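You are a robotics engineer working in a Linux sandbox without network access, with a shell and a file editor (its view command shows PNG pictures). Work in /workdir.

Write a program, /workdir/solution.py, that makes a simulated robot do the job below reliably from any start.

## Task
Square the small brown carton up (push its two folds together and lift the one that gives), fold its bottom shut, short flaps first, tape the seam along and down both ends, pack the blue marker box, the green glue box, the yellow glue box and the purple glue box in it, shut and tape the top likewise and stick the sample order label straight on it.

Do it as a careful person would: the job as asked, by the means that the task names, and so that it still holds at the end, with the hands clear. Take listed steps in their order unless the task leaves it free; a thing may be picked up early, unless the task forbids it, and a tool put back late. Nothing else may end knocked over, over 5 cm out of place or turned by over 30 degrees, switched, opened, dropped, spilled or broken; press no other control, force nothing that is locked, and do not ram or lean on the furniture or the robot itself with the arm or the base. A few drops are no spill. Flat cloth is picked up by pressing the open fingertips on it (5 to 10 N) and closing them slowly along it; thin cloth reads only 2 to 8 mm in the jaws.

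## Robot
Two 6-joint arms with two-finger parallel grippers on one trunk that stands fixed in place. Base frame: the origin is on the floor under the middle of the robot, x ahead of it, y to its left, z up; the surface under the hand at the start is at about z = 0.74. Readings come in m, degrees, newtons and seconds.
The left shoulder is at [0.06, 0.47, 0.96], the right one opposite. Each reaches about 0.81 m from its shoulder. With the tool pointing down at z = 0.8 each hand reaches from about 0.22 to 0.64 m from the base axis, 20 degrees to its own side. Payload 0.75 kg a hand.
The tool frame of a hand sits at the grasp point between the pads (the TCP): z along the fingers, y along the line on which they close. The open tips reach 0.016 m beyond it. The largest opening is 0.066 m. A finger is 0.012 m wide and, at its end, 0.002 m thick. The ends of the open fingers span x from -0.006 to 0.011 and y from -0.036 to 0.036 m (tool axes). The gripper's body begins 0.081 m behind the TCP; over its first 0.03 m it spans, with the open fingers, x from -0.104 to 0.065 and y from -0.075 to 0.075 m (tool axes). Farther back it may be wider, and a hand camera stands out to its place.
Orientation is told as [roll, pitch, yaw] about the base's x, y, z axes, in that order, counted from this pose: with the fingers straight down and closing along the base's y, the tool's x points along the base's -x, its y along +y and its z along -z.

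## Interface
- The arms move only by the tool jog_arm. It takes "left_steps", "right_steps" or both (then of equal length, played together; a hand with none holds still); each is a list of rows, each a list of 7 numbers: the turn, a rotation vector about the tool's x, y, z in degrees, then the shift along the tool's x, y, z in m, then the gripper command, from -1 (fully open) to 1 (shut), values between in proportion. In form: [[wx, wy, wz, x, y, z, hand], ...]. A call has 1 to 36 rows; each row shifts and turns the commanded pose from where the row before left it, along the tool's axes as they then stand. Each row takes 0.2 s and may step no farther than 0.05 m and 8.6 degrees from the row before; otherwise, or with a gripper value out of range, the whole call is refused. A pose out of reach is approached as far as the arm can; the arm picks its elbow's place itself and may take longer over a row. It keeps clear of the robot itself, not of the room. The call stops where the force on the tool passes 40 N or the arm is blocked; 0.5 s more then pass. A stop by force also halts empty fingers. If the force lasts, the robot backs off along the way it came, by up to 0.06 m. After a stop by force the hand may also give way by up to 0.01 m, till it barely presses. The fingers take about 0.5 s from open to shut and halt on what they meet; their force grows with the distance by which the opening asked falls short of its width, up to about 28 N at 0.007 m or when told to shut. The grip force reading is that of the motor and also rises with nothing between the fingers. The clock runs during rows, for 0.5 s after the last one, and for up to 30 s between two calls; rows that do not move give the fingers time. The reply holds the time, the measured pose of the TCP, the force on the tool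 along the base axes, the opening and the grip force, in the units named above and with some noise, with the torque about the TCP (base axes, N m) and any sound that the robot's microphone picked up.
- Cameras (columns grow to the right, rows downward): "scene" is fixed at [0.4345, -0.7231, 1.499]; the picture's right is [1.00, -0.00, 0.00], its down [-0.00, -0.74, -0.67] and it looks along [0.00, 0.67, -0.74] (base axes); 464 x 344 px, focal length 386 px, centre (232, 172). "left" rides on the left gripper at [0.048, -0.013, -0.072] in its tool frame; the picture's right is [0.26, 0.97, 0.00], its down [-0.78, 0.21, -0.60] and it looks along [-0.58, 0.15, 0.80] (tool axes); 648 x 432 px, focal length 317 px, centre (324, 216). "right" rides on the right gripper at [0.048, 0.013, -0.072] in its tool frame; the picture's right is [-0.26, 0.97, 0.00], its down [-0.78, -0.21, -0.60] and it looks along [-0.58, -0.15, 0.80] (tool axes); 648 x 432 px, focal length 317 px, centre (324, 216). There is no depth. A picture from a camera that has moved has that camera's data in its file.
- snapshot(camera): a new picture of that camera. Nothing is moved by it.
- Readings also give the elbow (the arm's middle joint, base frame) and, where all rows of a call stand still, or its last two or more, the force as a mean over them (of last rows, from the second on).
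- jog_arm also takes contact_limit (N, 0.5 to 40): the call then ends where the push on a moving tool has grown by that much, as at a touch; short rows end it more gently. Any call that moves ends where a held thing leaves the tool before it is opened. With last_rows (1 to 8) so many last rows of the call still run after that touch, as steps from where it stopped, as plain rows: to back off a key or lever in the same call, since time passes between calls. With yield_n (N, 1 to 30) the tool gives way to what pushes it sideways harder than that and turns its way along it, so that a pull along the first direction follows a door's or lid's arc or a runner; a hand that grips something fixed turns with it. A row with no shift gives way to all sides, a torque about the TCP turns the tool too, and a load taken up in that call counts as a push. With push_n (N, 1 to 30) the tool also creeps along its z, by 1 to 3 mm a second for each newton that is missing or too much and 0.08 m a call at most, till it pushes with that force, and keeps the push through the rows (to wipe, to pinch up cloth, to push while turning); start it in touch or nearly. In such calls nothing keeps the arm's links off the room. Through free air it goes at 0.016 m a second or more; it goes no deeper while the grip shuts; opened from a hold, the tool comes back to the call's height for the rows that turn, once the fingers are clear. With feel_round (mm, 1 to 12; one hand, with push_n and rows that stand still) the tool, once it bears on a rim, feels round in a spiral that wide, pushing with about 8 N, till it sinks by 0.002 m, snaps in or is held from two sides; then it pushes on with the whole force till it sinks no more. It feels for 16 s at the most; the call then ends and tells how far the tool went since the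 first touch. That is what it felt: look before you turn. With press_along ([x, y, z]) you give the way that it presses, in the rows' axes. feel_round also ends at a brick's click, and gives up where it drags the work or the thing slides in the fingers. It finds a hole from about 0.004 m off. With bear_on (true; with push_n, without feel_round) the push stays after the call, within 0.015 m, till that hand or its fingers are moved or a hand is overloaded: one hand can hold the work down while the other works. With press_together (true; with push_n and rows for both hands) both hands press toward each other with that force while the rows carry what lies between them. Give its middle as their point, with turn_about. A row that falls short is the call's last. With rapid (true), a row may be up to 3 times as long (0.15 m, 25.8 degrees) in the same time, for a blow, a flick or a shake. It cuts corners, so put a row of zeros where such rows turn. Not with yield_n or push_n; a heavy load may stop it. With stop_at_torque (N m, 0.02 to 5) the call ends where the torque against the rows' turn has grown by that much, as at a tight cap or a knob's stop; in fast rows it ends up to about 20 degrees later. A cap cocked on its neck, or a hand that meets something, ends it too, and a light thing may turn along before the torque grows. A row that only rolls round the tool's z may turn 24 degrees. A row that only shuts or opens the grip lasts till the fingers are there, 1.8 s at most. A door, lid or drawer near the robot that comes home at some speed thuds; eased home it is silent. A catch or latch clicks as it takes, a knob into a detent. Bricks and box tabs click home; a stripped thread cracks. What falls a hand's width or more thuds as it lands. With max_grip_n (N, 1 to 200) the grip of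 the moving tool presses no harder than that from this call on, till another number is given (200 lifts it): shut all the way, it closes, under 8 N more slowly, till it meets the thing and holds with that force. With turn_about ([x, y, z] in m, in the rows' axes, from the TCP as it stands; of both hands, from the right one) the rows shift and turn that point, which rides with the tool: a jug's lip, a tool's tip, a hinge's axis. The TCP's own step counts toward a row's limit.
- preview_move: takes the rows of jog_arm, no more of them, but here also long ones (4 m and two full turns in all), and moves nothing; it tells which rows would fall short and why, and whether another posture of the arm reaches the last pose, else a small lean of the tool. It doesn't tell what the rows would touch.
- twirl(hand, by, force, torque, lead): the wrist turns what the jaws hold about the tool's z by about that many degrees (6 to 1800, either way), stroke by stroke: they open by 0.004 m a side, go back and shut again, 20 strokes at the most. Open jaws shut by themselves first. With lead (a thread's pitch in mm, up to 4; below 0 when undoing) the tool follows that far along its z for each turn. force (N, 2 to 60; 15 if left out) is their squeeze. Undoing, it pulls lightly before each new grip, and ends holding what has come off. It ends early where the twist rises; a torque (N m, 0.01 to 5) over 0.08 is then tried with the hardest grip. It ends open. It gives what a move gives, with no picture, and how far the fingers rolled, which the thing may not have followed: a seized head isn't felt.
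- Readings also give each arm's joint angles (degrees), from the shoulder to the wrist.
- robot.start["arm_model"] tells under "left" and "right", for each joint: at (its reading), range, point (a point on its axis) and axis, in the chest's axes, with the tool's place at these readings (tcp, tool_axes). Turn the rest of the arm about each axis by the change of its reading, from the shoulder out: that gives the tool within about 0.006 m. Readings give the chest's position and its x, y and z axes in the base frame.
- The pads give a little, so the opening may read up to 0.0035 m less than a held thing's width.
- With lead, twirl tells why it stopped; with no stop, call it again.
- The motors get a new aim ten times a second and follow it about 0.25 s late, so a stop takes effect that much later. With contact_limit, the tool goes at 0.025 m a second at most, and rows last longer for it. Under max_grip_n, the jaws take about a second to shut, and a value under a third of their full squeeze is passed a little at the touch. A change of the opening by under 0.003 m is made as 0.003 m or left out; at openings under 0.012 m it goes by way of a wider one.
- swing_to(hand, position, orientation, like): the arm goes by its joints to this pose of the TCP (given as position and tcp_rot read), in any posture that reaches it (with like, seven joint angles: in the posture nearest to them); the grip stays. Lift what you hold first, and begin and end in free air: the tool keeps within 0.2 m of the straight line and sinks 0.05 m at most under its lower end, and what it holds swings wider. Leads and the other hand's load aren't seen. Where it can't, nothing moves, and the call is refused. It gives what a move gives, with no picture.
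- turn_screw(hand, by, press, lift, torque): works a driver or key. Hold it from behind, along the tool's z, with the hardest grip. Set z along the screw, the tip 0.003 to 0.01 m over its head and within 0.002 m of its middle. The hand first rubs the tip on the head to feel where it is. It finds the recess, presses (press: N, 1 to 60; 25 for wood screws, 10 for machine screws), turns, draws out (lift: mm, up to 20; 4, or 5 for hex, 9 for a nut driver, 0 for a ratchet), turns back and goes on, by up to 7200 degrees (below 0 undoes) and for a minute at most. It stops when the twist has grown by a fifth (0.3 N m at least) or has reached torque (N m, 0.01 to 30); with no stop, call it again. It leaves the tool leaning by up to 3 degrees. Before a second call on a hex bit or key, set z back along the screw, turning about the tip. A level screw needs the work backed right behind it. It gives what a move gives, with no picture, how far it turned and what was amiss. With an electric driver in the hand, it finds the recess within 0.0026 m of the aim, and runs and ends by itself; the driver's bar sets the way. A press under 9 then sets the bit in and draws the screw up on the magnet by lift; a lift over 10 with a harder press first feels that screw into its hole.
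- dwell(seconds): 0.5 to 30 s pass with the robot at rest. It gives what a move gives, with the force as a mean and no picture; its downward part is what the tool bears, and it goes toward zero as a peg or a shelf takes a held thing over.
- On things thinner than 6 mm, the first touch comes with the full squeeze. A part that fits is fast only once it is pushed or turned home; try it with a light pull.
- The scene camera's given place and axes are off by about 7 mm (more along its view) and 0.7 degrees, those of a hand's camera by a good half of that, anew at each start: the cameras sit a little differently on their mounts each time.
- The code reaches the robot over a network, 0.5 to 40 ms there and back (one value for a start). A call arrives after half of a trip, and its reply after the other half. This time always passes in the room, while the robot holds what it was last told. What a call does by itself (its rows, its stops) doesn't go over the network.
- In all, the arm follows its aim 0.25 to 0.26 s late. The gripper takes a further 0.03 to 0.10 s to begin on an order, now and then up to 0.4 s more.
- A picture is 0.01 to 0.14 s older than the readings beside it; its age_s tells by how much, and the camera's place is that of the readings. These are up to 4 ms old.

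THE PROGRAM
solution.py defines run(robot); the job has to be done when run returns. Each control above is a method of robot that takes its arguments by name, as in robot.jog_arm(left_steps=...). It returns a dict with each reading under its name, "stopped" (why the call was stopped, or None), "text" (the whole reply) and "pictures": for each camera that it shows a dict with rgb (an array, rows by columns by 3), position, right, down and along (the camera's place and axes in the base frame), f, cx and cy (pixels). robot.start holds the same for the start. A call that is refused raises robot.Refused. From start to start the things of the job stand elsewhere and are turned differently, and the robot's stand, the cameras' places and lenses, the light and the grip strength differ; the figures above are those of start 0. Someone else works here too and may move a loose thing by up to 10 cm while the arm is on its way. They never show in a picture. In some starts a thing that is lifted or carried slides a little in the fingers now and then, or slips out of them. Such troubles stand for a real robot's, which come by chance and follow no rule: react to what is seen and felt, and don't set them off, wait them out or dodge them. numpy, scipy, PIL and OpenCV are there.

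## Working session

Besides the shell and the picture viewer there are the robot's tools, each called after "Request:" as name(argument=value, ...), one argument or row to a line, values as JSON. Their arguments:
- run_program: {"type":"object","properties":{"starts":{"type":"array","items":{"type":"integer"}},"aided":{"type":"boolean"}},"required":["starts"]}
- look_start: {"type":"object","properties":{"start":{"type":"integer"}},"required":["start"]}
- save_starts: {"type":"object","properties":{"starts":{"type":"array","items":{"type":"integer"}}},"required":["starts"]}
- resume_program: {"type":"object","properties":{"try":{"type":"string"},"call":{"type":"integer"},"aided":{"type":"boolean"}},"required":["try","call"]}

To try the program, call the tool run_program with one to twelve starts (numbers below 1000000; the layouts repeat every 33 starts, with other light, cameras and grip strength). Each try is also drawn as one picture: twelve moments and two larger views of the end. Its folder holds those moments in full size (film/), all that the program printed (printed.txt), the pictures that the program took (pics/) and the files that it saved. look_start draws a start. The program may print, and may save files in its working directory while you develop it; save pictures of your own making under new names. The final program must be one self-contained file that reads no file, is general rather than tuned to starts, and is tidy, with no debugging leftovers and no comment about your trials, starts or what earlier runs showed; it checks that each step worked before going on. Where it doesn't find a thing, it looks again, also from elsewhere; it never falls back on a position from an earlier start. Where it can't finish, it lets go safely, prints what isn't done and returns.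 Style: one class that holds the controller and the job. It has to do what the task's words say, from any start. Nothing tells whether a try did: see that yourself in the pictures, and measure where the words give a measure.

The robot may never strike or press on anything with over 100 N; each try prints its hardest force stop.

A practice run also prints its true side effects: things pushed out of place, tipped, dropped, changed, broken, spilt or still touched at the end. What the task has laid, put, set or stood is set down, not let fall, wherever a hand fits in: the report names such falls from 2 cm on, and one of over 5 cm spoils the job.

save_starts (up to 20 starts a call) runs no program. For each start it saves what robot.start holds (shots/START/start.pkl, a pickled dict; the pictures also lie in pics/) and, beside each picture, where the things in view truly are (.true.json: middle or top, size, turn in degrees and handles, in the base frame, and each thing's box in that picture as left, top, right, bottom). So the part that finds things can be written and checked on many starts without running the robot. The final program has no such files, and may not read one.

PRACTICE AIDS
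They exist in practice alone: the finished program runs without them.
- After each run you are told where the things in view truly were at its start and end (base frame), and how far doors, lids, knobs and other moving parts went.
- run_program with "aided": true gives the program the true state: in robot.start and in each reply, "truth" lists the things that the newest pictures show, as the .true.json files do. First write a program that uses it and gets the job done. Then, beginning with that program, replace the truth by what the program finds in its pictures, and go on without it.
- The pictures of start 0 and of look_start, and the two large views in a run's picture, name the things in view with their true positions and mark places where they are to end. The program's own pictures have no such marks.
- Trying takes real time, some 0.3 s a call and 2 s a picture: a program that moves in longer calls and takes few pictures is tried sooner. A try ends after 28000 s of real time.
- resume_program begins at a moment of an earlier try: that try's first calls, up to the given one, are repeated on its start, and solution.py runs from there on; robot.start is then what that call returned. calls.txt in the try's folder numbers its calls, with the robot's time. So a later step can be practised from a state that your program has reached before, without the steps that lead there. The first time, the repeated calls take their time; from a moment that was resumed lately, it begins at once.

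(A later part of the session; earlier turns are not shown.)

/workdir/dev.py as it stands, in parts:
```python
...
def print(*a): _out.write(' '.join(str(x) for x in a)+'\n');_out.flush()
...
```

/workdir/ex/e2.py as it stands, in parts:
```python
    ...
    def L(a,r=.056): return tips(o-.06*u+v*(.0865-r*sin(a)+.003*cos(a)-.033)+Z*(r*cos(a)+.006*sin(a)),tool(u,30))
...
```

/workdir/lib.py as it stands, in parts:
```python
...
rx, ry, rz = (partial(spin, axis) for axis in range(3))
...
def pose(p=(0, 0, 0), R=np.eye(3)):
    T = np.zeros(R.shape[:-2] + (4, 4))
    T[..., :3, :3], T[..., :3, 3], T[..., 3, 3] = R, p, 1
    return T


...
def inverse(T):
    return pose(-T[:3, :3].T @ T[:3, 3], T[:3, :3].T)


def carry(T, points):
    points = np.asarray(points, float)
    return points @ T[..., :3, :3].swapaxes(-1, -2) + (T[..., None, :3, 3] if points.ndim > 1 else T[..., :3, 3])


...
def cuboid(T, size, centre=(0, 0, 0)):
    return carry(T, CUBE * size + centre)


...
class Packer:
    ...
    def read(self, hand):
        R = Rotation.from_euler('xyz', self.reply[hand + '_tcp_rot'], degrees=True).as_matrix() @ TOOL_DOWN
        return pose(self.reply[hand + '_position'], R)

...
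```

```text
truly, at the start (base frame, m): small brown carton middle [0.458, -0.087, 0.742], turned -108.0 degrees; blue marker box middle [0.487, 0.144, 0.76], turned -14.0 degrees; small brown carton inside top [0.415, -0.074, 0.828], turned -108.0 degrees; green glue box middle [0.5, 0.256, 0.761], turned 5.0 degrees; yellow glue box middle [0.329, 0.15, 0.754], turned -118.0 degrees; purple glue box middle [0.327, 0.3, 0.754], turned 59.0 degrees; sample order label middle [0.59, -0.379, 0.815], turned -125.0 degrees; small brown carton back bottom flap middle [0.317, -0.22, 0.752], turned to 0.0 degrees (shut 90.0, open 0.0); small brown carton front bottom flap middle [0.369, -0.059, 0.742], turned to 0.0 degrees (shut 90.0, open 0.0); small brown carton right bottom flap middle [0.31, -0.255, 0.745], turned to -0.0 degrees (shut 90.0, open 0.0); small brown carton left bottom flap middle [0.383, -0.026, 0.749], turned to 0.0 degrees (shut 90.0, open 0.0); small brown carton back wall middle [0.406, -0.249, 0.752], turned to 178.0 degrees (shut 90.0, open 0.0); small brown carton right wall middle [0.395, -0.283, 0.745], turned to 2.0 degrees (shut 90.0, open 0.0); small brown carton left wall middle [0.469, -0.054, 0.749], turned to 2.0 degrees (shut 90.0, open 0.0); small brown carton back top flap middle [0.495, -0.278, 0.752], turned to 0.0 degrees (shut 90.0, open 0.0); small brown carton front top flap middle [0.547, -0.116, 0.742], turned to 0.0 degrees (shut 90.0, open 0.0)
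truly, at the end (base frame, m): small brown carton middle [0.458, -0.087, 0.742], turned -108.0 degrees; blue marker box middle [0.487, 0.144, 0.76], turned -14.0 degrees; small brown carton inside top [0.415, -0.074, 0.828], turned -108.0 degrees; green glue box middle [0.5, 0.256, 0.761], turned 5.0 degrees; yellow glue box middle [0.329, 0.15, 0.754], turned -118.0 degrees; purple glue box middle [0.327, 0.3, 0.754], turned 59.0 degrees; sample order label middle [0.59, -0.379, 0.815], turned -125.0 degrees; small brown carton right wall middle [0.395, -0.283, 0.745], turned to 2.0 degrees (shut 90.0, open 0.0); small brown carton back wall middle [0.406, -0.249, 0.752], turned to 178.0 degrees (shut 90.0, open 0.0); small brown carton right bottom flap middle [0.31, -0.255, 0.745], turned to -0.0 degrees (shut 90.0, open 0.0); small brown carton back bottom flap middle [0.317, -0.22, 0.752], turned to 0.0 degrees (shut 90.0, open 0.0); small brown carton right top flap middle [0.481, -0.31, 0.745], turned to -0.0 degrees (shut 90.0, open 0.0); small brown carton back top flap middle [0.495, -0.278, 0.752], turned to 0.0 degrees (shut 90.0, open 0.0); label feeder middle [0.612, -0.394, 0.777], turned -125.0 degrees
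truly, parts that move: small brown carton back bottom flap turns from 90 (shut) to 0 (open) degrees: 0 at the start, 0 to 0 on the way, 0 at the end; small brown carton front bottom flap turns from 90 (shut) to 0 (open) degrees: 0 at the start, 0 to 0 on the way, 0 at the end; small brown carton right bottom flap turns from 90 (shut) to 0 (open) degrees: -0 at the start, -0 to -0 on the way, -0 at the end; small brown carton left bottom flap turns from 90 (shut) to 0 (open) degrees: 0 at the start, 0 to 0 on the way, 0 at the end; small brown carton back wall turns from 90 (shut) to 0 (open) degrees: 178 at the start, 178 to 178 on the way, 178 at the end; small brown carton right wall turns from 90 (shut) to 0 (open) degrees: 2 at the start, 2 to 2 on the way, 2 at the end; small brown carton left wall turns from 90 (shut) to 0 (open) degrees: 2 at the start, 2 to 2 on the way, 2 at the end; small brown carton back top flap turns from 90 (shut) to 0 (open) degrees: 0 at the start, 0 to 0 on the way, 0 at the end

start 19: the program ran to its end; ended at 45 s after 38 calls; force stops 0; side effects: none; picture: runs/065_start19/film.png
truly, at the start (base frame, m): small brown carton middle [0.497, 0.063, 0.742], turned -90.0 degrees; blue marker box middle [0.605, 0.361, 0.76], turned -74.0 degrees; small brown carton inside top [0.452, 0.063, 0.828], turned -90.0 degrees; green glue box middle [0.49, 0.497, 0.761], turned 82.0 degrees; yellow glue box middle [0.521, 0.241, 0.754], turned 3.0 degrees; purple glue box middle [0.461, 0.324, 0.754], turned -174.0 degrees; sample order label middle [0.69, -0.281, 0.815], turned -75.0 degrees; small brown carton back bottom flap middle [0.404, -0.107, 0.752], turned to 0.0 degrees (shut 90.0, open 0.0);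 small brown carton front bottom flap middle [0.403, 0.063, 0.742], turned to 0.0 degrees (shut 90.0, open 0.0); small brown carton left bottom flap middle [0.407, 0.098, 0.749], turned to 0.0 degrees (shut 90.0, open 0.0); small brown carton back wall middle [0.498, -0.107, 0.752], turned to 178.0 degrees (shut 90.0, open 0.0); small brown carton left wall middle [0.497, 0.098, 0.749], turned to 2.0 degrees (shut 90.0, open 0.0); small brown carton back top flap middle [0.591, -0.106, 0.752], turned to 0.0 degrees (shut 90.0, open 0.0); small brown carton left top flap middle [0.587, 0.099, 0.749], turned to 0.0 degrees (shut 90.0, open 0.0); small brown carton front top flap middle [0.591, 0.064, 0.742], turned to 0.0 degrees (shut 90.0, open 0.0)
truly, at the end (base frame, m): small brown carton middle [0.497, 0.063, 0.742], turned -90.0 degrees; blue marker box middle [0.605, 0.361, 0.76], turned -74.0 degrees; small brown carton inside top [0.452, 0.063, 0.828], turned -90.0 degrees; green glue box middle [0.49, 0.497, 0.761], turned 82.0 degrees; yellow glue box middle [0.521, 0.241, 0.754], turned 3.0 degrees; purple glue box middle [0.461, 0.324, 0.754], turned -174.0 degrees; sample order label middle [0.69, -0.281, 0.815], turned -75.0 degrees; small brown carton right bottom flap middle [0.408, -0.142, 0.745], turned to -0.0 degrees (shut 90.0, open 0.0); small brown carton back bottom flap middle [0.404, -0.107, 0.752], turned to 0.0 degrees (shut 90.0, open 0.0); small brown carton left bottom flap middle [0.407, 0.098, 0.749], turned to 0.0 degrees (shut 90.0, open 0.0); small brown carton right wall middle [0.498, -0.142, 0.745], turned to 2.0 degrees (shut 90.0, open 0.0); small brown carton back wall middle [0.498, -0.107, 0.752], turned to 178.0 degrees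 (shut 90.0, open 0.0)
truly, parts that move: small brown carton back bottom flap turns from 90 (shut) to 0 (open) degrees: 0 at the start, 0 to 0 on the way, 0 at the end; small brown carton front bottom flap turns from 90 (shut) to 0 (open) degrees: 0 at the start, 0 to 0 on the way, 0 at the end; small brown carton left bottom flap turns from 90 (shut) to 0 (open) degrees: 0 at the start, 0 to 0 on the way, 0 at the end; small brown carton back wall turns from 90 (shut) to 0 (open) degrees: 178 at the start, 178 to 178 on the way, 178 at the end; small brown carton left wall turns from 90 (shut) to 0 (open) degrees: 2 at the start, 2 to 2 on the way, 2 at the end; small brown carton back top flap turns from 90 (shut) to 0 (open) degrees: 0 at the start, 0 to 0 on the way, 0 at the end; small brown carton left top flap turns from 90 (shut) to 0 (open) degrees: 0 at the start, 0 to 0 on the way, 0 at the end; small brown carton front top flap turns from 90 (shut) to 0 (open) degrees: 0 at the start, 0 to 0 on the way, 0 at the end

start 20: the program ran to its end; ended at 45 s after 38 calls; force stops 0; side effects: none; picture: runs/065_start20/film.png
truly, at the start (base frame, m): small brown carton middle [0.376, 0.113, 0.742], turned -89.0 degrees; blue marker box middle [0.529, 0.312, 0.76], turned -22.0 degrees; small brown carton inside top [0.331, 0.112, 0.828], turned -89.0 degrees; green glue box middle [0.513, 0.432, 0.761], turned -23.0 degrees; yellow glue box middle [0.481, 0.542, 0.754], turned -37.0 degrees; purple glue box middle [0.292, 0.341, 0.754], turned 33.0 degrees; sample order label middle [0.365, -0.249, 0.815], turned -93.0 degrees; small brown carton front bottom flap middle [0.282, 0.111, 0.742], turned to 0.0 degrees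 (shut 90.0, open 0.0); small brown carton back bottom flap middle [0.285, -0.059, 0.752], turned to 0.0 degrees (shut 90.0, open 0.0); small brown carton left bottom flap middle [0.285, 0.146, 0.749], turned to 0.0 degrees (shut 90.0, open 0.0); small brown carton back wall middle [0.379, -0.057, 0.752], turned to 178.0 degrees (shut 90.0, open 0.0); small brown carton left wall middle [0.375, 0.148, 0.749], turned to 2.0 degrees (shut 90.0, open 0.0); small brown carton front top flap middle [0.47, 0.115, 0.742], turned to 0.0 degrees (shut 90.0, open 0.0); small brown carton back top flap middle [0.473, -0.055, 0.752], turned to 0.0 degrees (shut 90.0, open 0.0); small brown carton left top flap middle [0.465, 0.15, 0.749], turned to 0.0 degrees (shut 90.0, open 0.0); label feeder middle [0.391, -0.251, 0.777], turned -93.0 degrees
truly, at the end (base frame, m): small brown carton middle [0.376, 0.113, 0.742], turned -89.0 degrees; blue marker box middle [0.529, 0.312, 0.76], turned -22.0 degrees; small brown carton inside top [0.331, 0.112, 0.828], turned -89.0 degrees; green glue box middle [0.513, 0.432, 0.761], turned -23.0 degrees; yellow glue box middle [0.481, 0.542, 0.754], turned -37.0 degrees; purple glue box middle [0.292, 0.341, 0.754], turned 33.0 degrees; sample order label middle [0.365, -0.249, 0.815], turned -93.0 degrees; label feeder middle [0.391, -0.251, 0.777], turned -93.0 degrees; blue tape gun middle [0.41, -0.4, 0.769], turned -3.0 degrees; small brown carton left wall middle [0.375, 0.148, 0.749], turned to 2.0 degrees (shut 90.0, open 0.0); small brown carton left bottom flap middle [0.285, 0.146, 0.749], turned to 0.0 degrees (shut 90.0, open 0.0); small brown carton left top flap middle [0.465, 0.15, 0.749], turned to 0.0 degrees (shut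 90.0, open 0.0); small brown carton front bottom flap middle [0.282, 0.111, 0.742], turned to 0.0 degrees (shut 90.0, open 0.0); small brown carton front top flap middle [0.47, 0.115, 0.742], turned to 0.0 degrees (shut 90.0, open 0.0); small brown carton back wall middle [0.379, -0.057, 0.752], turned to 178.0 degrees (shut 90.0, open 0.0)
truly, parts that move: small brown carton front bottom flap turns from 90 (shut) to 0 (open) degrees: 0 at the start, 0 to 0 on the way, 0 at the end; small brown carton back bottom flap turns from 90 (shut) to 0 (open) degrees: 0 at the start, 0 to 0 on the way, 0 at the end; small brown carton left bottom flap turns from 90 (shut) to 0 (open) degrees: 0 at the start, 0 to 0 on the way, 0 at the end; small brown carton back wall turns from 90 (shut) to 0 (open) degrees: 178 at the start, 178 to 178 on the way, 178 at the end; small brown carton left wall turns from 90 (shut) to 0 (open) degrees: 2 at the start, 2 to 2 on the way, 2 at the end; small brown carton front top flap turns from 90 (shut) to 0 (open) degrees: 0 at the start, 0 to 0 on the way, 0 at the end; small brown carton back top flap turns from 90 (shut) to 0 (open) degrees: 0 at the start, 0 to 0 on the way, 0 at the end; small brown carton left top flap turns from 90 (shut) to 0 (open) degrees: 0 at the start, 0 to 0 on the way, 0 at the end

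start 26: the program ran to its end; ended at 44 s after 38 calls; force stops 0; side effects: none; picture: runs/065_start26/film.png
truly, at the start (base frame, m): small brown carton middle [0.478, -0.049, 0.742], turned -84.0 degrees; blue marker box middle [0.68, 0.209, 0.76], turned -24.0 degrees; small brown carton inside top [0.433, -0.054, 0.828], turned -84.0 degrees; green glue box middle [0.718, 0.331, 0.761], turned 36.0 degrees; yellow glue box middle [0.544, 0.165, 0.754], turned -94.0 degrees; purple glue box middle [0.562, 0.355, 0.754], turned -4.0 degrees; sample order label middle [0.636, -0.388, 0.815], turned -79.0 degrees; small brown carton left bottom flap middle [0.385, -0.024, 0.749], turned to 0.0 degrees (shut 90.0, open 0.0); small brown carton front bottom flap middle [0.385, -0.059, 0.742], turned to 0.0 degrees (shut 90.0, open 0.0); small brown carton back bottom flap middle [0.402, -0.228, 0.752], turned to 0.0 degrees (shut 90.0, open 0.0); small brown carton left wall middle [0.474, -0.015, 0.749], turned to 2.0 degrees (shut 90.0, open 0.0); small brown carton back wall middle [0.496, -0.218, 0.752], turned to 178.0 degrees (shut 90.0, open 0.0); small brown carton left top flap middle [0.564, -0.005, 0.749], turned to 0.0 degrees (shut 90.0, open 0.0); small brown carton front top flap middle [0.571, -0.04, 0.742], turned to 0.0 degrees (shut 90.0, open 0.0); small brown carton back top flap middle [0.589, -0.209, 0.752], turned to 0.0 degrees (shut 90.0, open 0.0)
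truly, at the end (base frame, m): small brown carton middle [0.478, -0.049, 0.742], turned -84.0 degrees; blue marker box middle [0.68, 0.209, 0.76], turned -24.0 degrees; small brown carton inside top [0.433, -0.054, 0.828], turned -84.0 degrees; green glue box middle [0.718, 0.331, 0.761], turned 36.0 degrees; yellow glue box middle [0.544, 0.165, 0.754], turned -94.0 degrees; purple glue box middle [0.562, 0.355, 0.754], turned -4.0 degrees; sample order label middle [0.636, -0.388, 0.815], turned -79.0 degrees; small brown carton back bottom flap middle [0.402, -0.228, 0.752], turned to 0.0 degrees (shut 90.0, open 0.0); small brown carton back wall middle [0.496, -0.218, 0.752], turned to 178.0 degrees (shut 90.0, open 0.0); blue tape gun middle [0.534, -0.532, 0.769], turned 2.0 degrees; small brown carton back top flap middle [0.589, -0.209, 0.752], turned to 0.0 degrees (shut 90.0, open 0.0); label feeder middle [0.661, -0.383, 0.777], turned -79.0 degrees
truly, parts that move: small brown carton left bottom flap turns from 90 (shut) to 0 (open) degrees: 0 at the start, 0 to 0 on the way, 0 at the end; small brown carton front bottom flap turns from 90 (shut) to 0 (open) degrees: 0 at the start, 0 to 0 on the way, 0 at the end; small brown carton back bottom flap turns from 90 (shut) to 0 (open) degrees: 0 at the start, 0 to 0 on the way, 0 at the end; small brown carton left wall turns from 90 (shut) to 0 (open) degrees: 2 at the start, 2 to 2 on the way, 2 at the end; small brown carton back wall turns from 90 (shut) to 0 (open) degrees: 178 at the start, 178 to 178 on the way, 178 at the end; small brown carton left top flap turns from 90 (shut) to 0 (open) degrees: 0 at the start, 0 to 0 on the way, 0 at the end; small brown carton front top flap turns from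 90 (shut) to 0 (open) degrees: 0 at the start, 0 to 0 on the way, 0 at the end; small brown carton back top flap turns from 90 (shut) to 0 (open) degrees: 0 at the start, 0 to 0 on the way, 0 at the end

start 27: the program ran to its end; ended at 45 s after 38 calls; force stops 0; side effects: none; picture: runs/065_start27/film.png
truly, at the start (base frame, m): blue marker box middle [0.435, 0.393, 0.76], turned -24.0 degrees; small brown carton inside top [0.401, -0.037, 0.828], turned -115.0 degrees; green glue box middle [0.545, 0.193, 0.761], turned 57.0 degrees; yellow glue box middle [0.437, 0.17, 0.754], turned 111.0 degrees; purple glue box middle [0.268, 0.224, 0.754], turned -177.0 degrees; sample order label middle [0.488, -0.4, 0.815], turned -92.0 degrees; small brown carton back bottom flap middle [0.284, -0.17, 0.752], turned to 0.0 degrees (shut 90.0, open 0.0); small brown carton front bottom flap middle [0.356, -0.016, 0.742], turned to 0.0 degrees (shut 90.0, open 0.0); small brown carton left bottom flap middle [0.374, 0.014, 0.749], turned to 0.0 degrees (shut 90.0, open 0.0); small brown carton back wall middle [0.369, -0.21, 0.752], turned to 178.0 degrees (shut 90.0, open 0.0); small brown carton left wall middle [0.456, -0.024, 0.749], turned to 2.0 degrees (shut 90.0, open 0.0); small brown carton back top flap middle [0.454, -0.249, 0.752], turned to 0.0 degrees (shut 90.0, open 0.0); small brown carton front top flap middle [0.526, -0.095, 0.742], turned to 0.0 degrees (shut 90.0, open 0.0); small brown carton left top flap middle [0.537, -0.062, 0.749], turned to 0.0 degrees (shut 90.0, open 0.0)
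truly, at the end (base frame, m): small brown carton middle [0.441, -0.056, 0.742], turned -115.0 degrees; blue marker box middle [0.435, 0.393, 0.76], turned -24.0 degrees; small brown carton inside top [0.401, -0.037, 0.828], turned -115.0 degrees; green glue box middle [0.545, 0.193, 0.761], turned 57.0 degrees; yellow glue box middle [0.437, 0.17, 0.754], turned 111.0 degrees; purple glue box middle [0.268, 0.224, 0.754], turned -177.0 degrees; sample order label middle [0.488, -0.4, 0.815], turned -92.0 degrees; label feeder middle [0.514, -0.401, 0.777], turned -92.0 degrees; small brown carton right top flap middle [0.436, -0.279, 0.745], turned to -0.0 degrees (shut 90.0, open 0.0); small brown carton back wall middle [0.369, -0.21, 0.752], turned to 178.0 degrees (shut 90.0, open 0.0); small brown carton back top flap middle [0.454, -0.249, 0.752], turned to 0.0 degrees (shut 90.0, open 0.0); small brown carton back bottom flap middle [0.284, -0.17, 0.752], turned to 0.0 degrees (shut 90.0, open 0.0); blue tape gun middle [0.411, -0.581, 0.769], turned 11.0 degrees
truly, parts that move: small brown carton back bottom flap turns from 90 (shut) to 0 (open) degrees: 0 at the start, 0 to 0 on the way, 0 at the end; small brown carton front bottom flap turns from 90 (shut) to 0 (open) degrees: 0 at the start, 0 to 0 on the way, 0 at the end; small brown carton left bottom flap turns from 90 (shut) to 0 (open) degrees: 0 at the start, 0 to 0 on the way, 0 at the end; small brown carton back wall turns from 90 (shut) to 0 (open) degrees: 178 at the start, 178 to 178 on the way, 178 at the end; small brown carton left wall turns from 90 (shut) to 0 (open) degrees: 2 at the start, 2 to 2 on the way, 2 at the end; small brown carton back top flap turns from 90 (shut) to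 0 (open) degrees: 0 at the start, 0 to 0 on the way, 0 at the end; small brown carton front top flap turns from 90 (shut) to 0 (open) degrees: 0 at the start, 0 to 0 on the way, 0 at the end; small brown carton left top flap turns from 90 (shut) to 0 (open) degrees: 0 at the start, 0 to 0 on the way, 0 at the end

start 32: the program ran to its end; ended at 45 s after 38 calls; force stops 0; side effects: none; picture: runs/065_start32/film.png
truly, at the start (base frame, m): small brown carton middle [0.465, 0.05, 0.742], turned -123.0 degrees; blue marker box middle [0.56, 0.259, 0.76], turned 176.0 degrees; small brown carton inside top [0.427, 0.074, 0.828], turned -123.0 degrees; green glue box middle [0.536, 0.349, 0.761], turned 33.0 degrees; yellow glue box middle [0.324, 0.27, 0.754], turned -43.0 degrees; purple glue box middle [0.405, 0.47, 0.754], turned 44.0 degrees; sample order label middle [0.561, -0.294, 0.815], turned -91.0 degrees; small brown carton back wall middle [0.373, -0.093, 0.752], turned to 178.0 degrees (shut 90.0, open 0.0); small brown carton back bottom flap middle [0.294, -0.042, 0.752], turned to 0.0 degrees (shut 90.0, open 0.0); small brown carton back top flap middle [0.451, -0.144, 0.752], turned to 0.0 degrees (shut 90.0, open 0.0); small brown carton front bottom flap middle [0.386, 0.1, 0.742], turned to 0.0 degrees (shut 90.0, open 0.0); small brown carton left wall middle [0.484, 0.079, 0.749], turned to 2.0 degrees (shut 90.0, open 0.0); small brown carton left bottom flap middle [0.408, 0.128, 0.749], turned to 0.0 degrees (shut 90.0, open 0.0); small brown carton front top flap middle [0.543, -0.001, 0.742], turned to 0.0 degrees (shut 90.0, open 0.0); small brown carton left top flap middle [0.559, 0.03, 0.749],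 turned to 0.0 degrees (shut 90.0, open 0.0); label feeder middle [0.587, -0.295, 0.777], turned -91.0 degrees
truly, at the end (base frame, m): blue marker box middle [0.56, 0.259, 0.76], turned 176.0 degrees; small brown carton inside top [0.427, 0.074, 0.828], turned -123.0 degrees; green glue box middle [0.536, 0.349, 0.761], turned 33.0 degrees; yellow glue box middle [0.324, 0.27, 0.754], turned -43.0 degrees; purple glue box middle [0.405, 0.47, 0.754], turned 44.0 degrees; sample order label middle [0.561, -0.294, 0.815], turned -91.0 degrees; blue tape gun middle [0.47, -0.491, 0.769], turned 17.0 degrees; small brown carton right top flap middle [0.429, -0.172, 0.745], turned to -0.0 degrees (shut 90.0, open 0.0); label feeder middle [0.587, -0.295, 0.777], turned -91.0 degrees; small brown carton left bottom flap middle [0.408, 0.128, 0.749], turned to 0.0 degrees (shut 90.0, open 0.0); small brown carton back top flap middle [0.451, -0.144, 0.752], turned to 0.0 degrees (shut 90.0, open 0.0); small brown carton front bottom flap middle [0.386, 0.1, 0.742], turned to 0.0 degrees (shut 90.0, open 0.0); small brown carton back wall middle [0.373, -0.093, 0.752], turned to 178.0 degrees (shut 90.0, open 0.0)
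truly, parts that move: small brown carton back wall turns from 90 (shut) to 0 (open) degrees: 178 at the start, 178 to 178 on the way, 178 at the end; small brown carton back bottom flap turns from 90 (shut) to 0 (open) degrees: 0 at the start, 0 to 0 on the way, 0 at the end; small brown carton back top flap turns from 90 (shut) to 0 (open) degrees: 0 at the start, 0 to 0 on the way, 0 at the end; small brown carton front bottom flap turns from 90 (shut) to 0 (open) degrees: 0 at the start, 0 to 0 on the way, 0 at the end; small brown carton left wall turns from 90 (shut) to 0 (open) degrees: 2 at the start, 2 to 2 on the way, 2 at the end; small brown carton left bottom flap turns from 90 (shut) to 0 (open) degrees: 0 at the start, 0 to 0 on the way, 0 at the end; small brown carton front top flap turns from 90 (shut) to 0 (open) degrees: 0 at the start, 0 to 0 on the way, 0 at the end; small brown carton left top flap turns from 90 (shut) to 0 (open) degrees: 0 at the start, 0 to 0 on the way, 0 at the end
```

```bash
cd /workdir && cat > t_v.py <<'E'
from lib import *
import pickle,glob,time,sys
np.set_printoptions(precision=2,suppress=True,linewidth=220)
STARTS=[0,3,5,10,13,15,18,19,20,26,27,32]
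def load(s,run='065'):
    V,T,e=pickle.load(open(f'runs/{run}_start{s}/views.pkl','rb'));return [SimpleNamespace(**v) for v in V],T,e
def mont(ims,name,cols,sc=.5):
    ims=[cv2.resize(i,None,fx=sc,fy=sc,interpolation=cv2.INTER_AREA) for i in ims];ims+=[ims[0]*0]*(-len(ims)%cols)
    cv2.imwrite(name,np.vstack([np.hstack(ims[i:i+cols]) for i in range(0,len(ims),cols)])[:,:,::-1])
E
python3 - <<'E'
from t_v import *
for s in STARTS:
    V,T,e=load(s);k=np.r_[[1]*6,[1e3]*3,[1]*3];print(s,e[LEFT]*k,e[RIGHT]*k,open(f'runs/065_start{s}/out.txt').read().split('}')[-1].strip()[:5])
V,T,e=load(20);print([k for k in T if 'carton' not in k]);mont([v.rgb for v in V[::2]+V[:1]+V[1::2]],'v/a.png',6,.45)
E
```

```text
0 [ 0.21  0.01  0.16 -1.96  0.19 -1.54 -0.19  2.78  4.94  0.2  -0.21 -0.02] [-0.01 -0.1   0.15  1.22 -0.98  1.52 -0.    0.88 -3.52 -0.56 -0.14 -0.06] 0.791
3 [ 0.51  0.87 -0.74 -1.22 -1.06 -0.72 -2.23 -0.9   2.68 -0.22  0.28  0.18] [ 1.51  0.05  0.12 -4.31 -0.63  4.72 -5.37  1.76  1.56 -0.14  0.27  0.35] 0.792
5 [-0.3  -0.74  0.93 -0.41 -0.04  1.05 -2.64 -1.72 -2.75  0.02  0.41  0.21] [ 0.56 -0.05 -0.13 -0.08 -1.2   0.8  -3.46  1.88  0.82  0.04  0.27  0.01] 0.789
10 [ 0.51 -0.66  0.23 -1.46  0.35  1.91 -1.98  0.54  0.29 -0.08  0.18  0.13] [ 0.4  -0.41  0.02 -1.17  0.91 -1.44 -5.85 -1.95 -8.64 -0.44  0.    0.05] 0.790
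13 [ 2.15  0.11 -0.81 -5.22 -2.68  2.08  1.38  3.03  0.03 -0.2  -0.11 -0.08] [-0.67 -0.71 -0.02  0.69 -0.25 -2.87 -0.22 -2.6   3.81  0.36  0.11 -0.25] 0.790
15 [-0.86  0.02 -0.02  2.96 -0.34 -3.66  1.63 -3.38 -2.04  0.45  0.01 -0.12] [-0.91  0.02  0.47  1.39  0.2  -1.3  -3.01  3.62  3.32 -0.21 -0.03 -0.04] 0.792
18 [ 1.13  0.28 -0.48 -3.74 -1.61  0.98 -3.46  0.24 -0.55 -0.11 -0.13 -0.16] [ 0.06  0.02 -0.41 -0.55 -1.34 -0.71  0.47  0.88  0.12 -0.15  0.31 -0.08] 0.790
19 [-1.9   0.57  0.11  4.16  0.55  0.03  1.8   0.62  3.77  0.25 -0.4   0.23] [-0.78  0.18  0.19  2.89  0.35 -0.   -0.38 -4.31  4.43  0.05  0.13  0.02] 0.792
20 [-0.79  0.37 -0.62  1.22  1.7  -3.44  0.96  4.01 -0.17  0.14 -0.29  0.2 ] [-0.02 -0.12 -0.17  0.85  0.55  1.65 -0.49  1.61 -6.4   0.05  0.13  0.3 ] 0.789
26 [ 1.35  0.26 -0.5  -4.02  0.89  0.04  5.93  0.23  9.54 -0.08  0.06 -0.23] [ 0.89  0.32 -0.35 -2.12  0.03  2.46  4.56 -3.3  -5.89  0.27 -0.2  -0.07] 0.790
27 [ 0.12  0.05 -0.04  1.87 -2.64  0.35  1.07 -2.43 -8.27 -0.28 -0.02 -0.22] [ 0.6   0.39 -0.09 -3.6   0.29  1.6  -2.38 -3.45  6.28 -0.13 -0.02  0.25] 0.788
32 [ 1.28 -0.01 -0.08 -2.85 -1.95  1.9  -1.28  2.68 -4.33 -0.34  0.02 -0.06] [-2.09  0.11 -0.54  4.56  0.51 -2.94 -1.12  0.55  5.26  0.45 -0.21 -0.18] 0.793
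['blue marker box', 'green glue box', 'yellow glue box', 'purple glue box', 'sample order label', 'label feeder', 'blue tape gun', 'leaflet']
```

View /workdir/v/a.png

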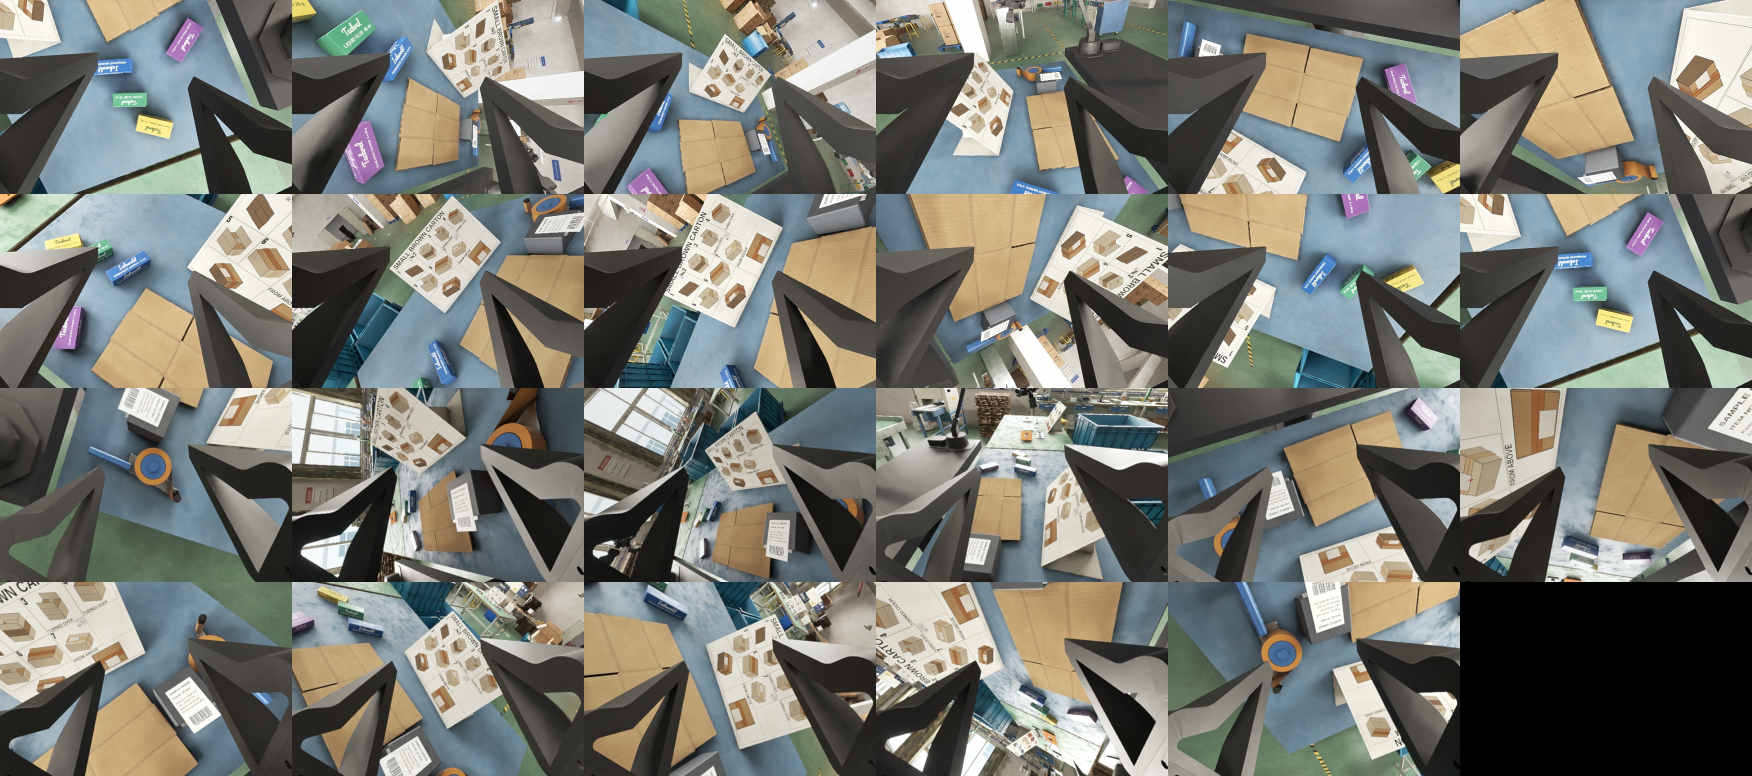

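```bash
cd /workdir && cat > t_col.py <<'E'
from t_v import *
def proj(v,P):
    p=carry(inverse(v.pose),P);return p[:,:2]/np.maximum(p[:,2:],.01)*v.f+v.centre,p[:,2].min()
D={}
for s in STARTS:
    V,T,e=load(s);L=T['leaflet'];print(s,L['centre'],L['size'],L['yaw'],T['blue tape gun']['centre'],T['blue tape gun']['yaw'],T['label feeder']['size'])
    def P(t): return pose(t['centre'],rz(t['yaw']))
    C={n.split()[0]:cuboid(P(T[n]),np.array(T[n]['size'])*.95) for n in T if n.endswith('box')}
    C['carton']=cuboid(P(T['small brown carton']),[.38,.25,.001],[.085,0,.008]);C['label']=cuboid(P(T['sample order label']),[.07,.11,.001])
    C['feeder']=cuboid(P(T['label feeder']),[.11,.06,.03],[0,.02,-.01])
    G=P(T['blue tape gun']);C['handle']=cuboid(G,[.09,.02,.02],[-.1,-.017,0]);C['roll']=cuboid(G,[.01,.03,.001],[.039-.046,.0075,.024]);C['table']=cuboid(pose([.5,-.2,.74]),[.1,.1,.001],[.25,-.25,0])
    for v in V:
        hsv=cv2.cvtColor(cv2.GaussianBlur(v.rgb,(0,0),.7).astype(np.float32)/255,cv2.COLOR_RGB2HSV)
        for n,c in C.items():
            p,z=proj(v,c)
            if z<.05: continue
            m=np.zeros(v.rgb.shape[:2],np.uint8);cv2.fillConvexPoly(m,cv2.convexHull(p.astype(np.int32)),1);m[150:]=0
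            if m.sum()>60:
                x=hsv[m>0];D.setdefault(n,[]).append(np.r_[np.median(x,0),s,v.hand==LEFT])
for n,d in D.items():
    d=np.array(d);print(n,len(d),*[np.percentile(d[:,k],[2,10,50,90,98]) for k in range(3)])
d=np.array(D['carton']);print(np.array([[np.median(d[(d[:,3]==s)&(d[:,4]==h),:2],0) for s in STARTS] for h in(0,1)]).reshape(2,-1))
im=np.zeros((500,1080,3),np.uint8)+40
for n,c in dict(blue=(0,60,255),green=(0,255,0),yellow=(255,255,0),purple=(255,0,255),carton=(180,120,60),label=(255,255,255),feeder=(120,120,120),handle=(0,200,255),roll=(255,80,0),table=(120,160,200)).items():
    for h,s,*_ in D[n]: cv2.circle(im,(int(h*3),int(499-s*499)),2,c,-1)
for h in range(0,360,30): cv2.putText(im,str(h),(h*3,12),0,.4,(255,255,255));im[:,h*3]=90
im[::50]=90
cv2.imwrite('v/a.png',im[:,:,::-1])
E
python3 t_col.py
```

```text
0 [0.796, -0.124, 0.873] [0.42, 0.193, 0.265] -74.0 [0.405, -0.565, 0.769] 4.0 [0.12, 0.118, 0.075]
3 [0.816, 0.018, 0.873] [0.42, 0.193, 0.265] -99.0 [0.391, -0.525, 0.769] 0.0 [0.12, 0.118, 0.075]
5 [0.806, 0.108, 0.873] [0.42, 0.193, 0.265] -78.0 [0.476, -0.477, 0.769] 17.0 [0.12, 0.118, 0.075]Traceback (most recent call last):
  File "/workdir/t_col.py", line 6, in <module>
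    V,T,e=load(s);L=T['leaflet'];print(s,L['centre'],L['size'],L['yaw'],T['blue tape gun']['centre'],T['blue tape gun']['yaw'],T['label feeder']['size'])
                    ~^^^^^^^^^^^
KeyError: 'leaflet'
```

View /workdir/v/a.png

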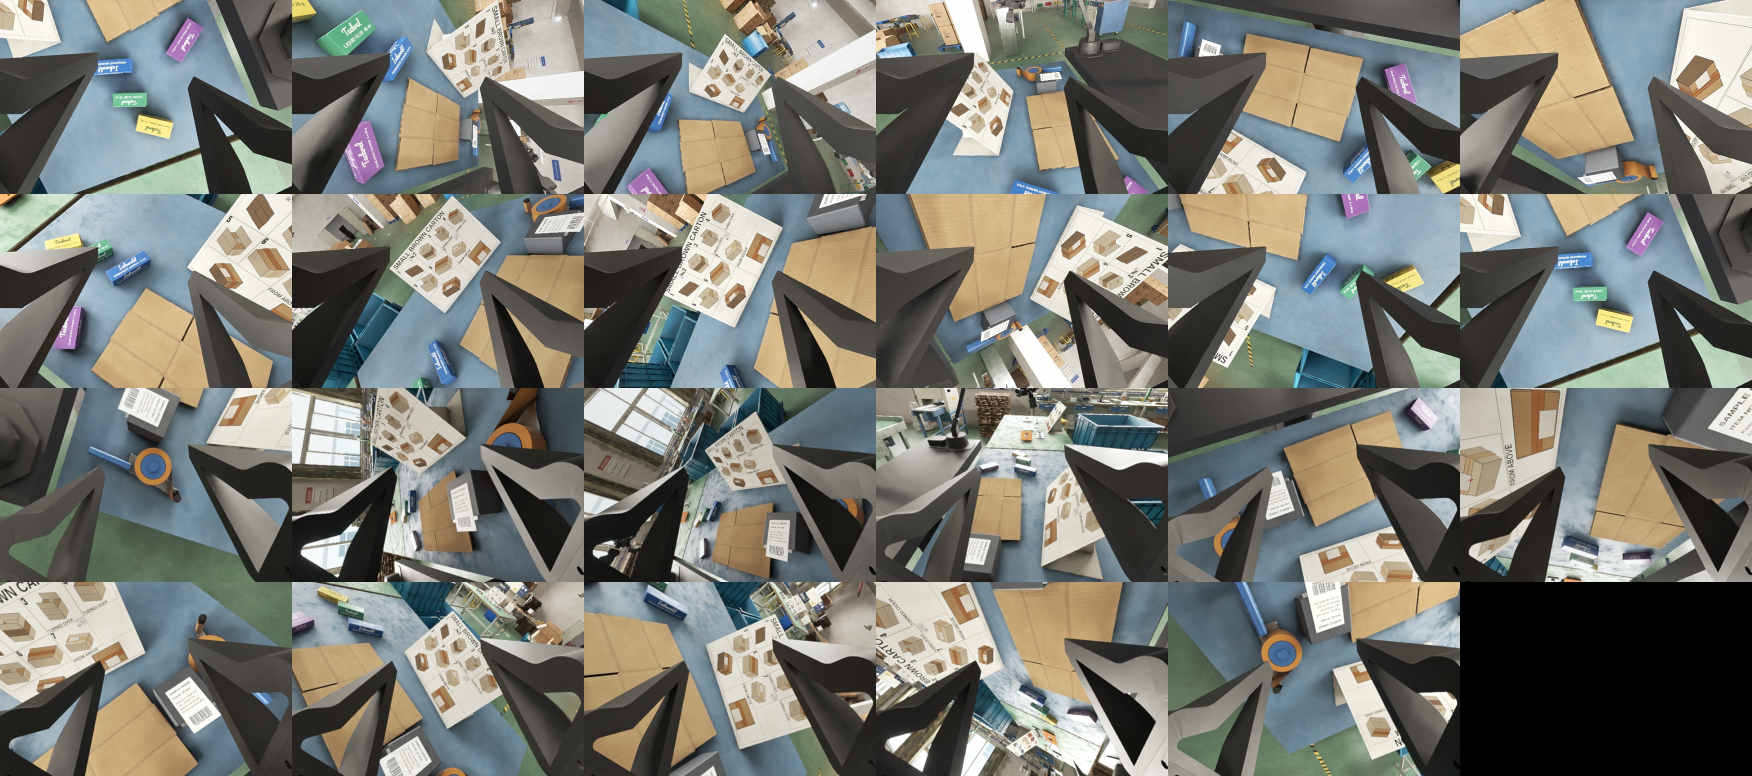

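```bash
cd /workdir && sed -i "s/L=T\['leaflet'\];print(s,L\['centre'\],L\['size'\],L\['yaw'\],.*/L=T.get('leaflet',{});print(s,L.get('centre'),L.get('yaw'),end='; ')/" t_col.py && python3 t_col.py
```

```text
0 [0.796, -0.124, 0.873] -74.0; 3 [0.816, 0.018, 0.873] -99.0; 5 [0.806, 0.108, 0.873] -78.0; 10 None None; 13 None None; 15 None None; 18 None None; 19 None None; 20 [0.717, -0.063, 0.873] -98.0; 26 None None; 27 None None; 32 [0.786, 0.082, 0.873] -87.0; blue 84 [171.72 212.57 215.56 217.59 219.64] [0.1  0.24 0.49 0.62 0.7 ] [0.24 0.34 0.62 0.76 0.8 ]
green 65 [ 73.47 134.57 145.49 158.27 194.71] [0.09 0.14 0.32 0.43 0.47] [0.21 0.29 0.58 0.71 0.74]
yellow 76 [ 37.67  45.58  49.86  53.89 183.41] [0.04 0.27 0.51 0.57 0.62] [0.25 0.45 0.83 0.95 1.  ]
purple 63 [ 39.24 112.   284.06 296.89 302.48] [0.03 0.1  0.28 0.39 0.43] [0.18 0.29 0.61 0.75 0.93]
carton 156 [30.34 31.36 34.29 37.45 43.89] [0.07 0.35 0.42 0.46 0.48] [0.25 0.55 0.65 0.75 0.83]
label 74 [ 20.76  26.48  45.   176.4  270.  ] [0.01 0.02 0.06 0.09 0.09] [0.16 0.66 0.84 0.95 0.99]
feeder 76 [ 24.05  31.16  60.   215.31 243.  ] [0.02 0.03 0.06 0.12 0.19] [0.15 0.27 0.45 0.81 0.9 ]
table 57 [ 41.83  57.6  203.08 209.66 210.92] [0.07 0.09 0.26 0.35 0.47] [0.32 0.41 0.52 0.61 0.79]
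handle 39 [ 41.4  209.64 212.41 214.71 215.15] [0.16 0.47 0.52 0.56 0.57] [0.26 0.44 0.62 0.74 0.8 ]
roll 23 [27.22 27.66 29.44 32.91 50.1 ] [0.07 0.47 0.61 0.68 0.7 ] [0.26 0.58 0.66 0.76 0.77]
[[30.41  0.41 34.96  0.39 31.65  0.43 33.24  0.45 32.37  0.45 32.75  0.47 32.73  0.43 36.39  0.38 36.62  0.39 35.49  0.45 31.3   0.45 35.84  0.45]
 [34.44  0.32 33.13  0.36 31.65  0.44 34.34  0.39 33.    0.45 33.6   0.45 33.06  0.43 36.    0.39 36.92  0.37 39.55  0.37 36.52  0.43 35.93  0.44]]
```

View /workdir/v/a.png

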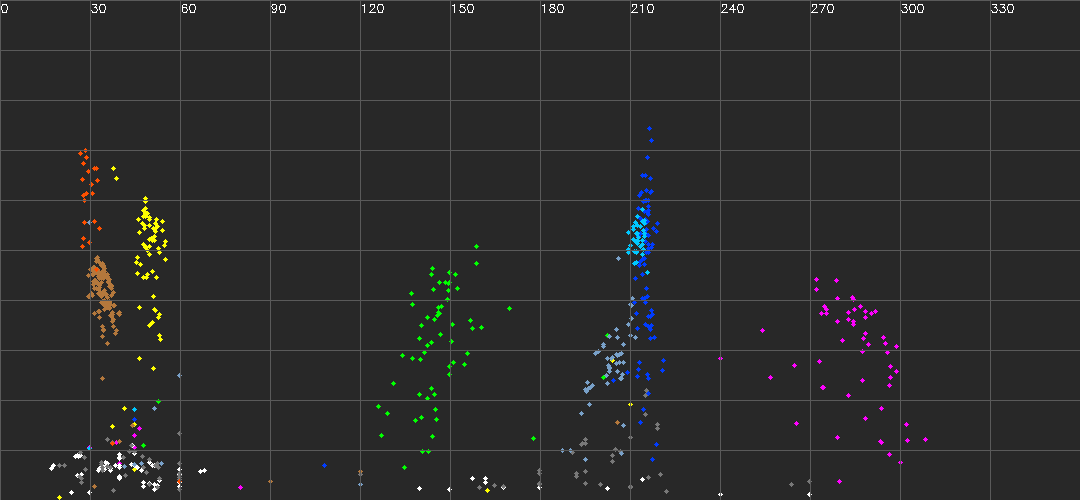

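```bash
cd /workdir && cat > t_b.py <<'E'
from t_v import *
def proj(v,P):
    p=carry(inverse(v.pose),P);return p[:,:2]/np.maximum(p[:,2:],.01)*v.f+v.centre
ims=[]
for s,k,n in((0,0,'blue marker box'),(3,20,'blue marker box'),(13,12,'blue marker box'),(19,20,'blue marker box'),(26,8,'blue marker box'),(32,20,'blue marker box'),(10,1,'blue tape gun'),(15,1,'blue tape gun'),(27,1,'blue tape gun'),(20,21,'blue tape gun')):
    V,T,e=load(s);v=V[k];px=np.vstack([w.rgb[::4,::4].reshape(-1,3) for w in V if w.hand==v.hand]).astype(float)
    w=np.median((px/px.mean(1,keepdims=True).clip(1))[(px.min(1)>150)&(px.max(1)<245)&(px.min(1)>.8*px.max(1))],0);print(w,end='')
    c=proj(v,np.array([T[n]['centre']]))[0];r=cv2.getRectSubPix(v.rgb,(220,180),tuple(c))/w
    R,G,B=np.moveaxis(cv2.GaussianBlur(r,(0,0),.7),-1,0)
    g=lambda x:cv2.applyColorMap((x*255).clip(0,255).astype(np.uint8),cv2.COLORMAP_JET)[:,:,::-1]
    ims.append(np.vstack([r.clip(0,255).astype(np.uint8),g((B-G)/(B+5)*2),g((B-G)/(B-R+5).clip(5))]))
cv2.imwrite('v/a.png',np.hstack(ims)[:,:,::-1])
E
python3 t_b.py
```

```text
[0.98 1.   1.01][1.01 1.   0.99][1.04 1.01 0.94][1.02 1.01 0.97][0.99 1.02 0.99][1.05 1.01 0.93][1.04 1.01 0.95][1.03 1.02 0.95][1.04 1.   0.96][1.02 1.01 0.97]
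```

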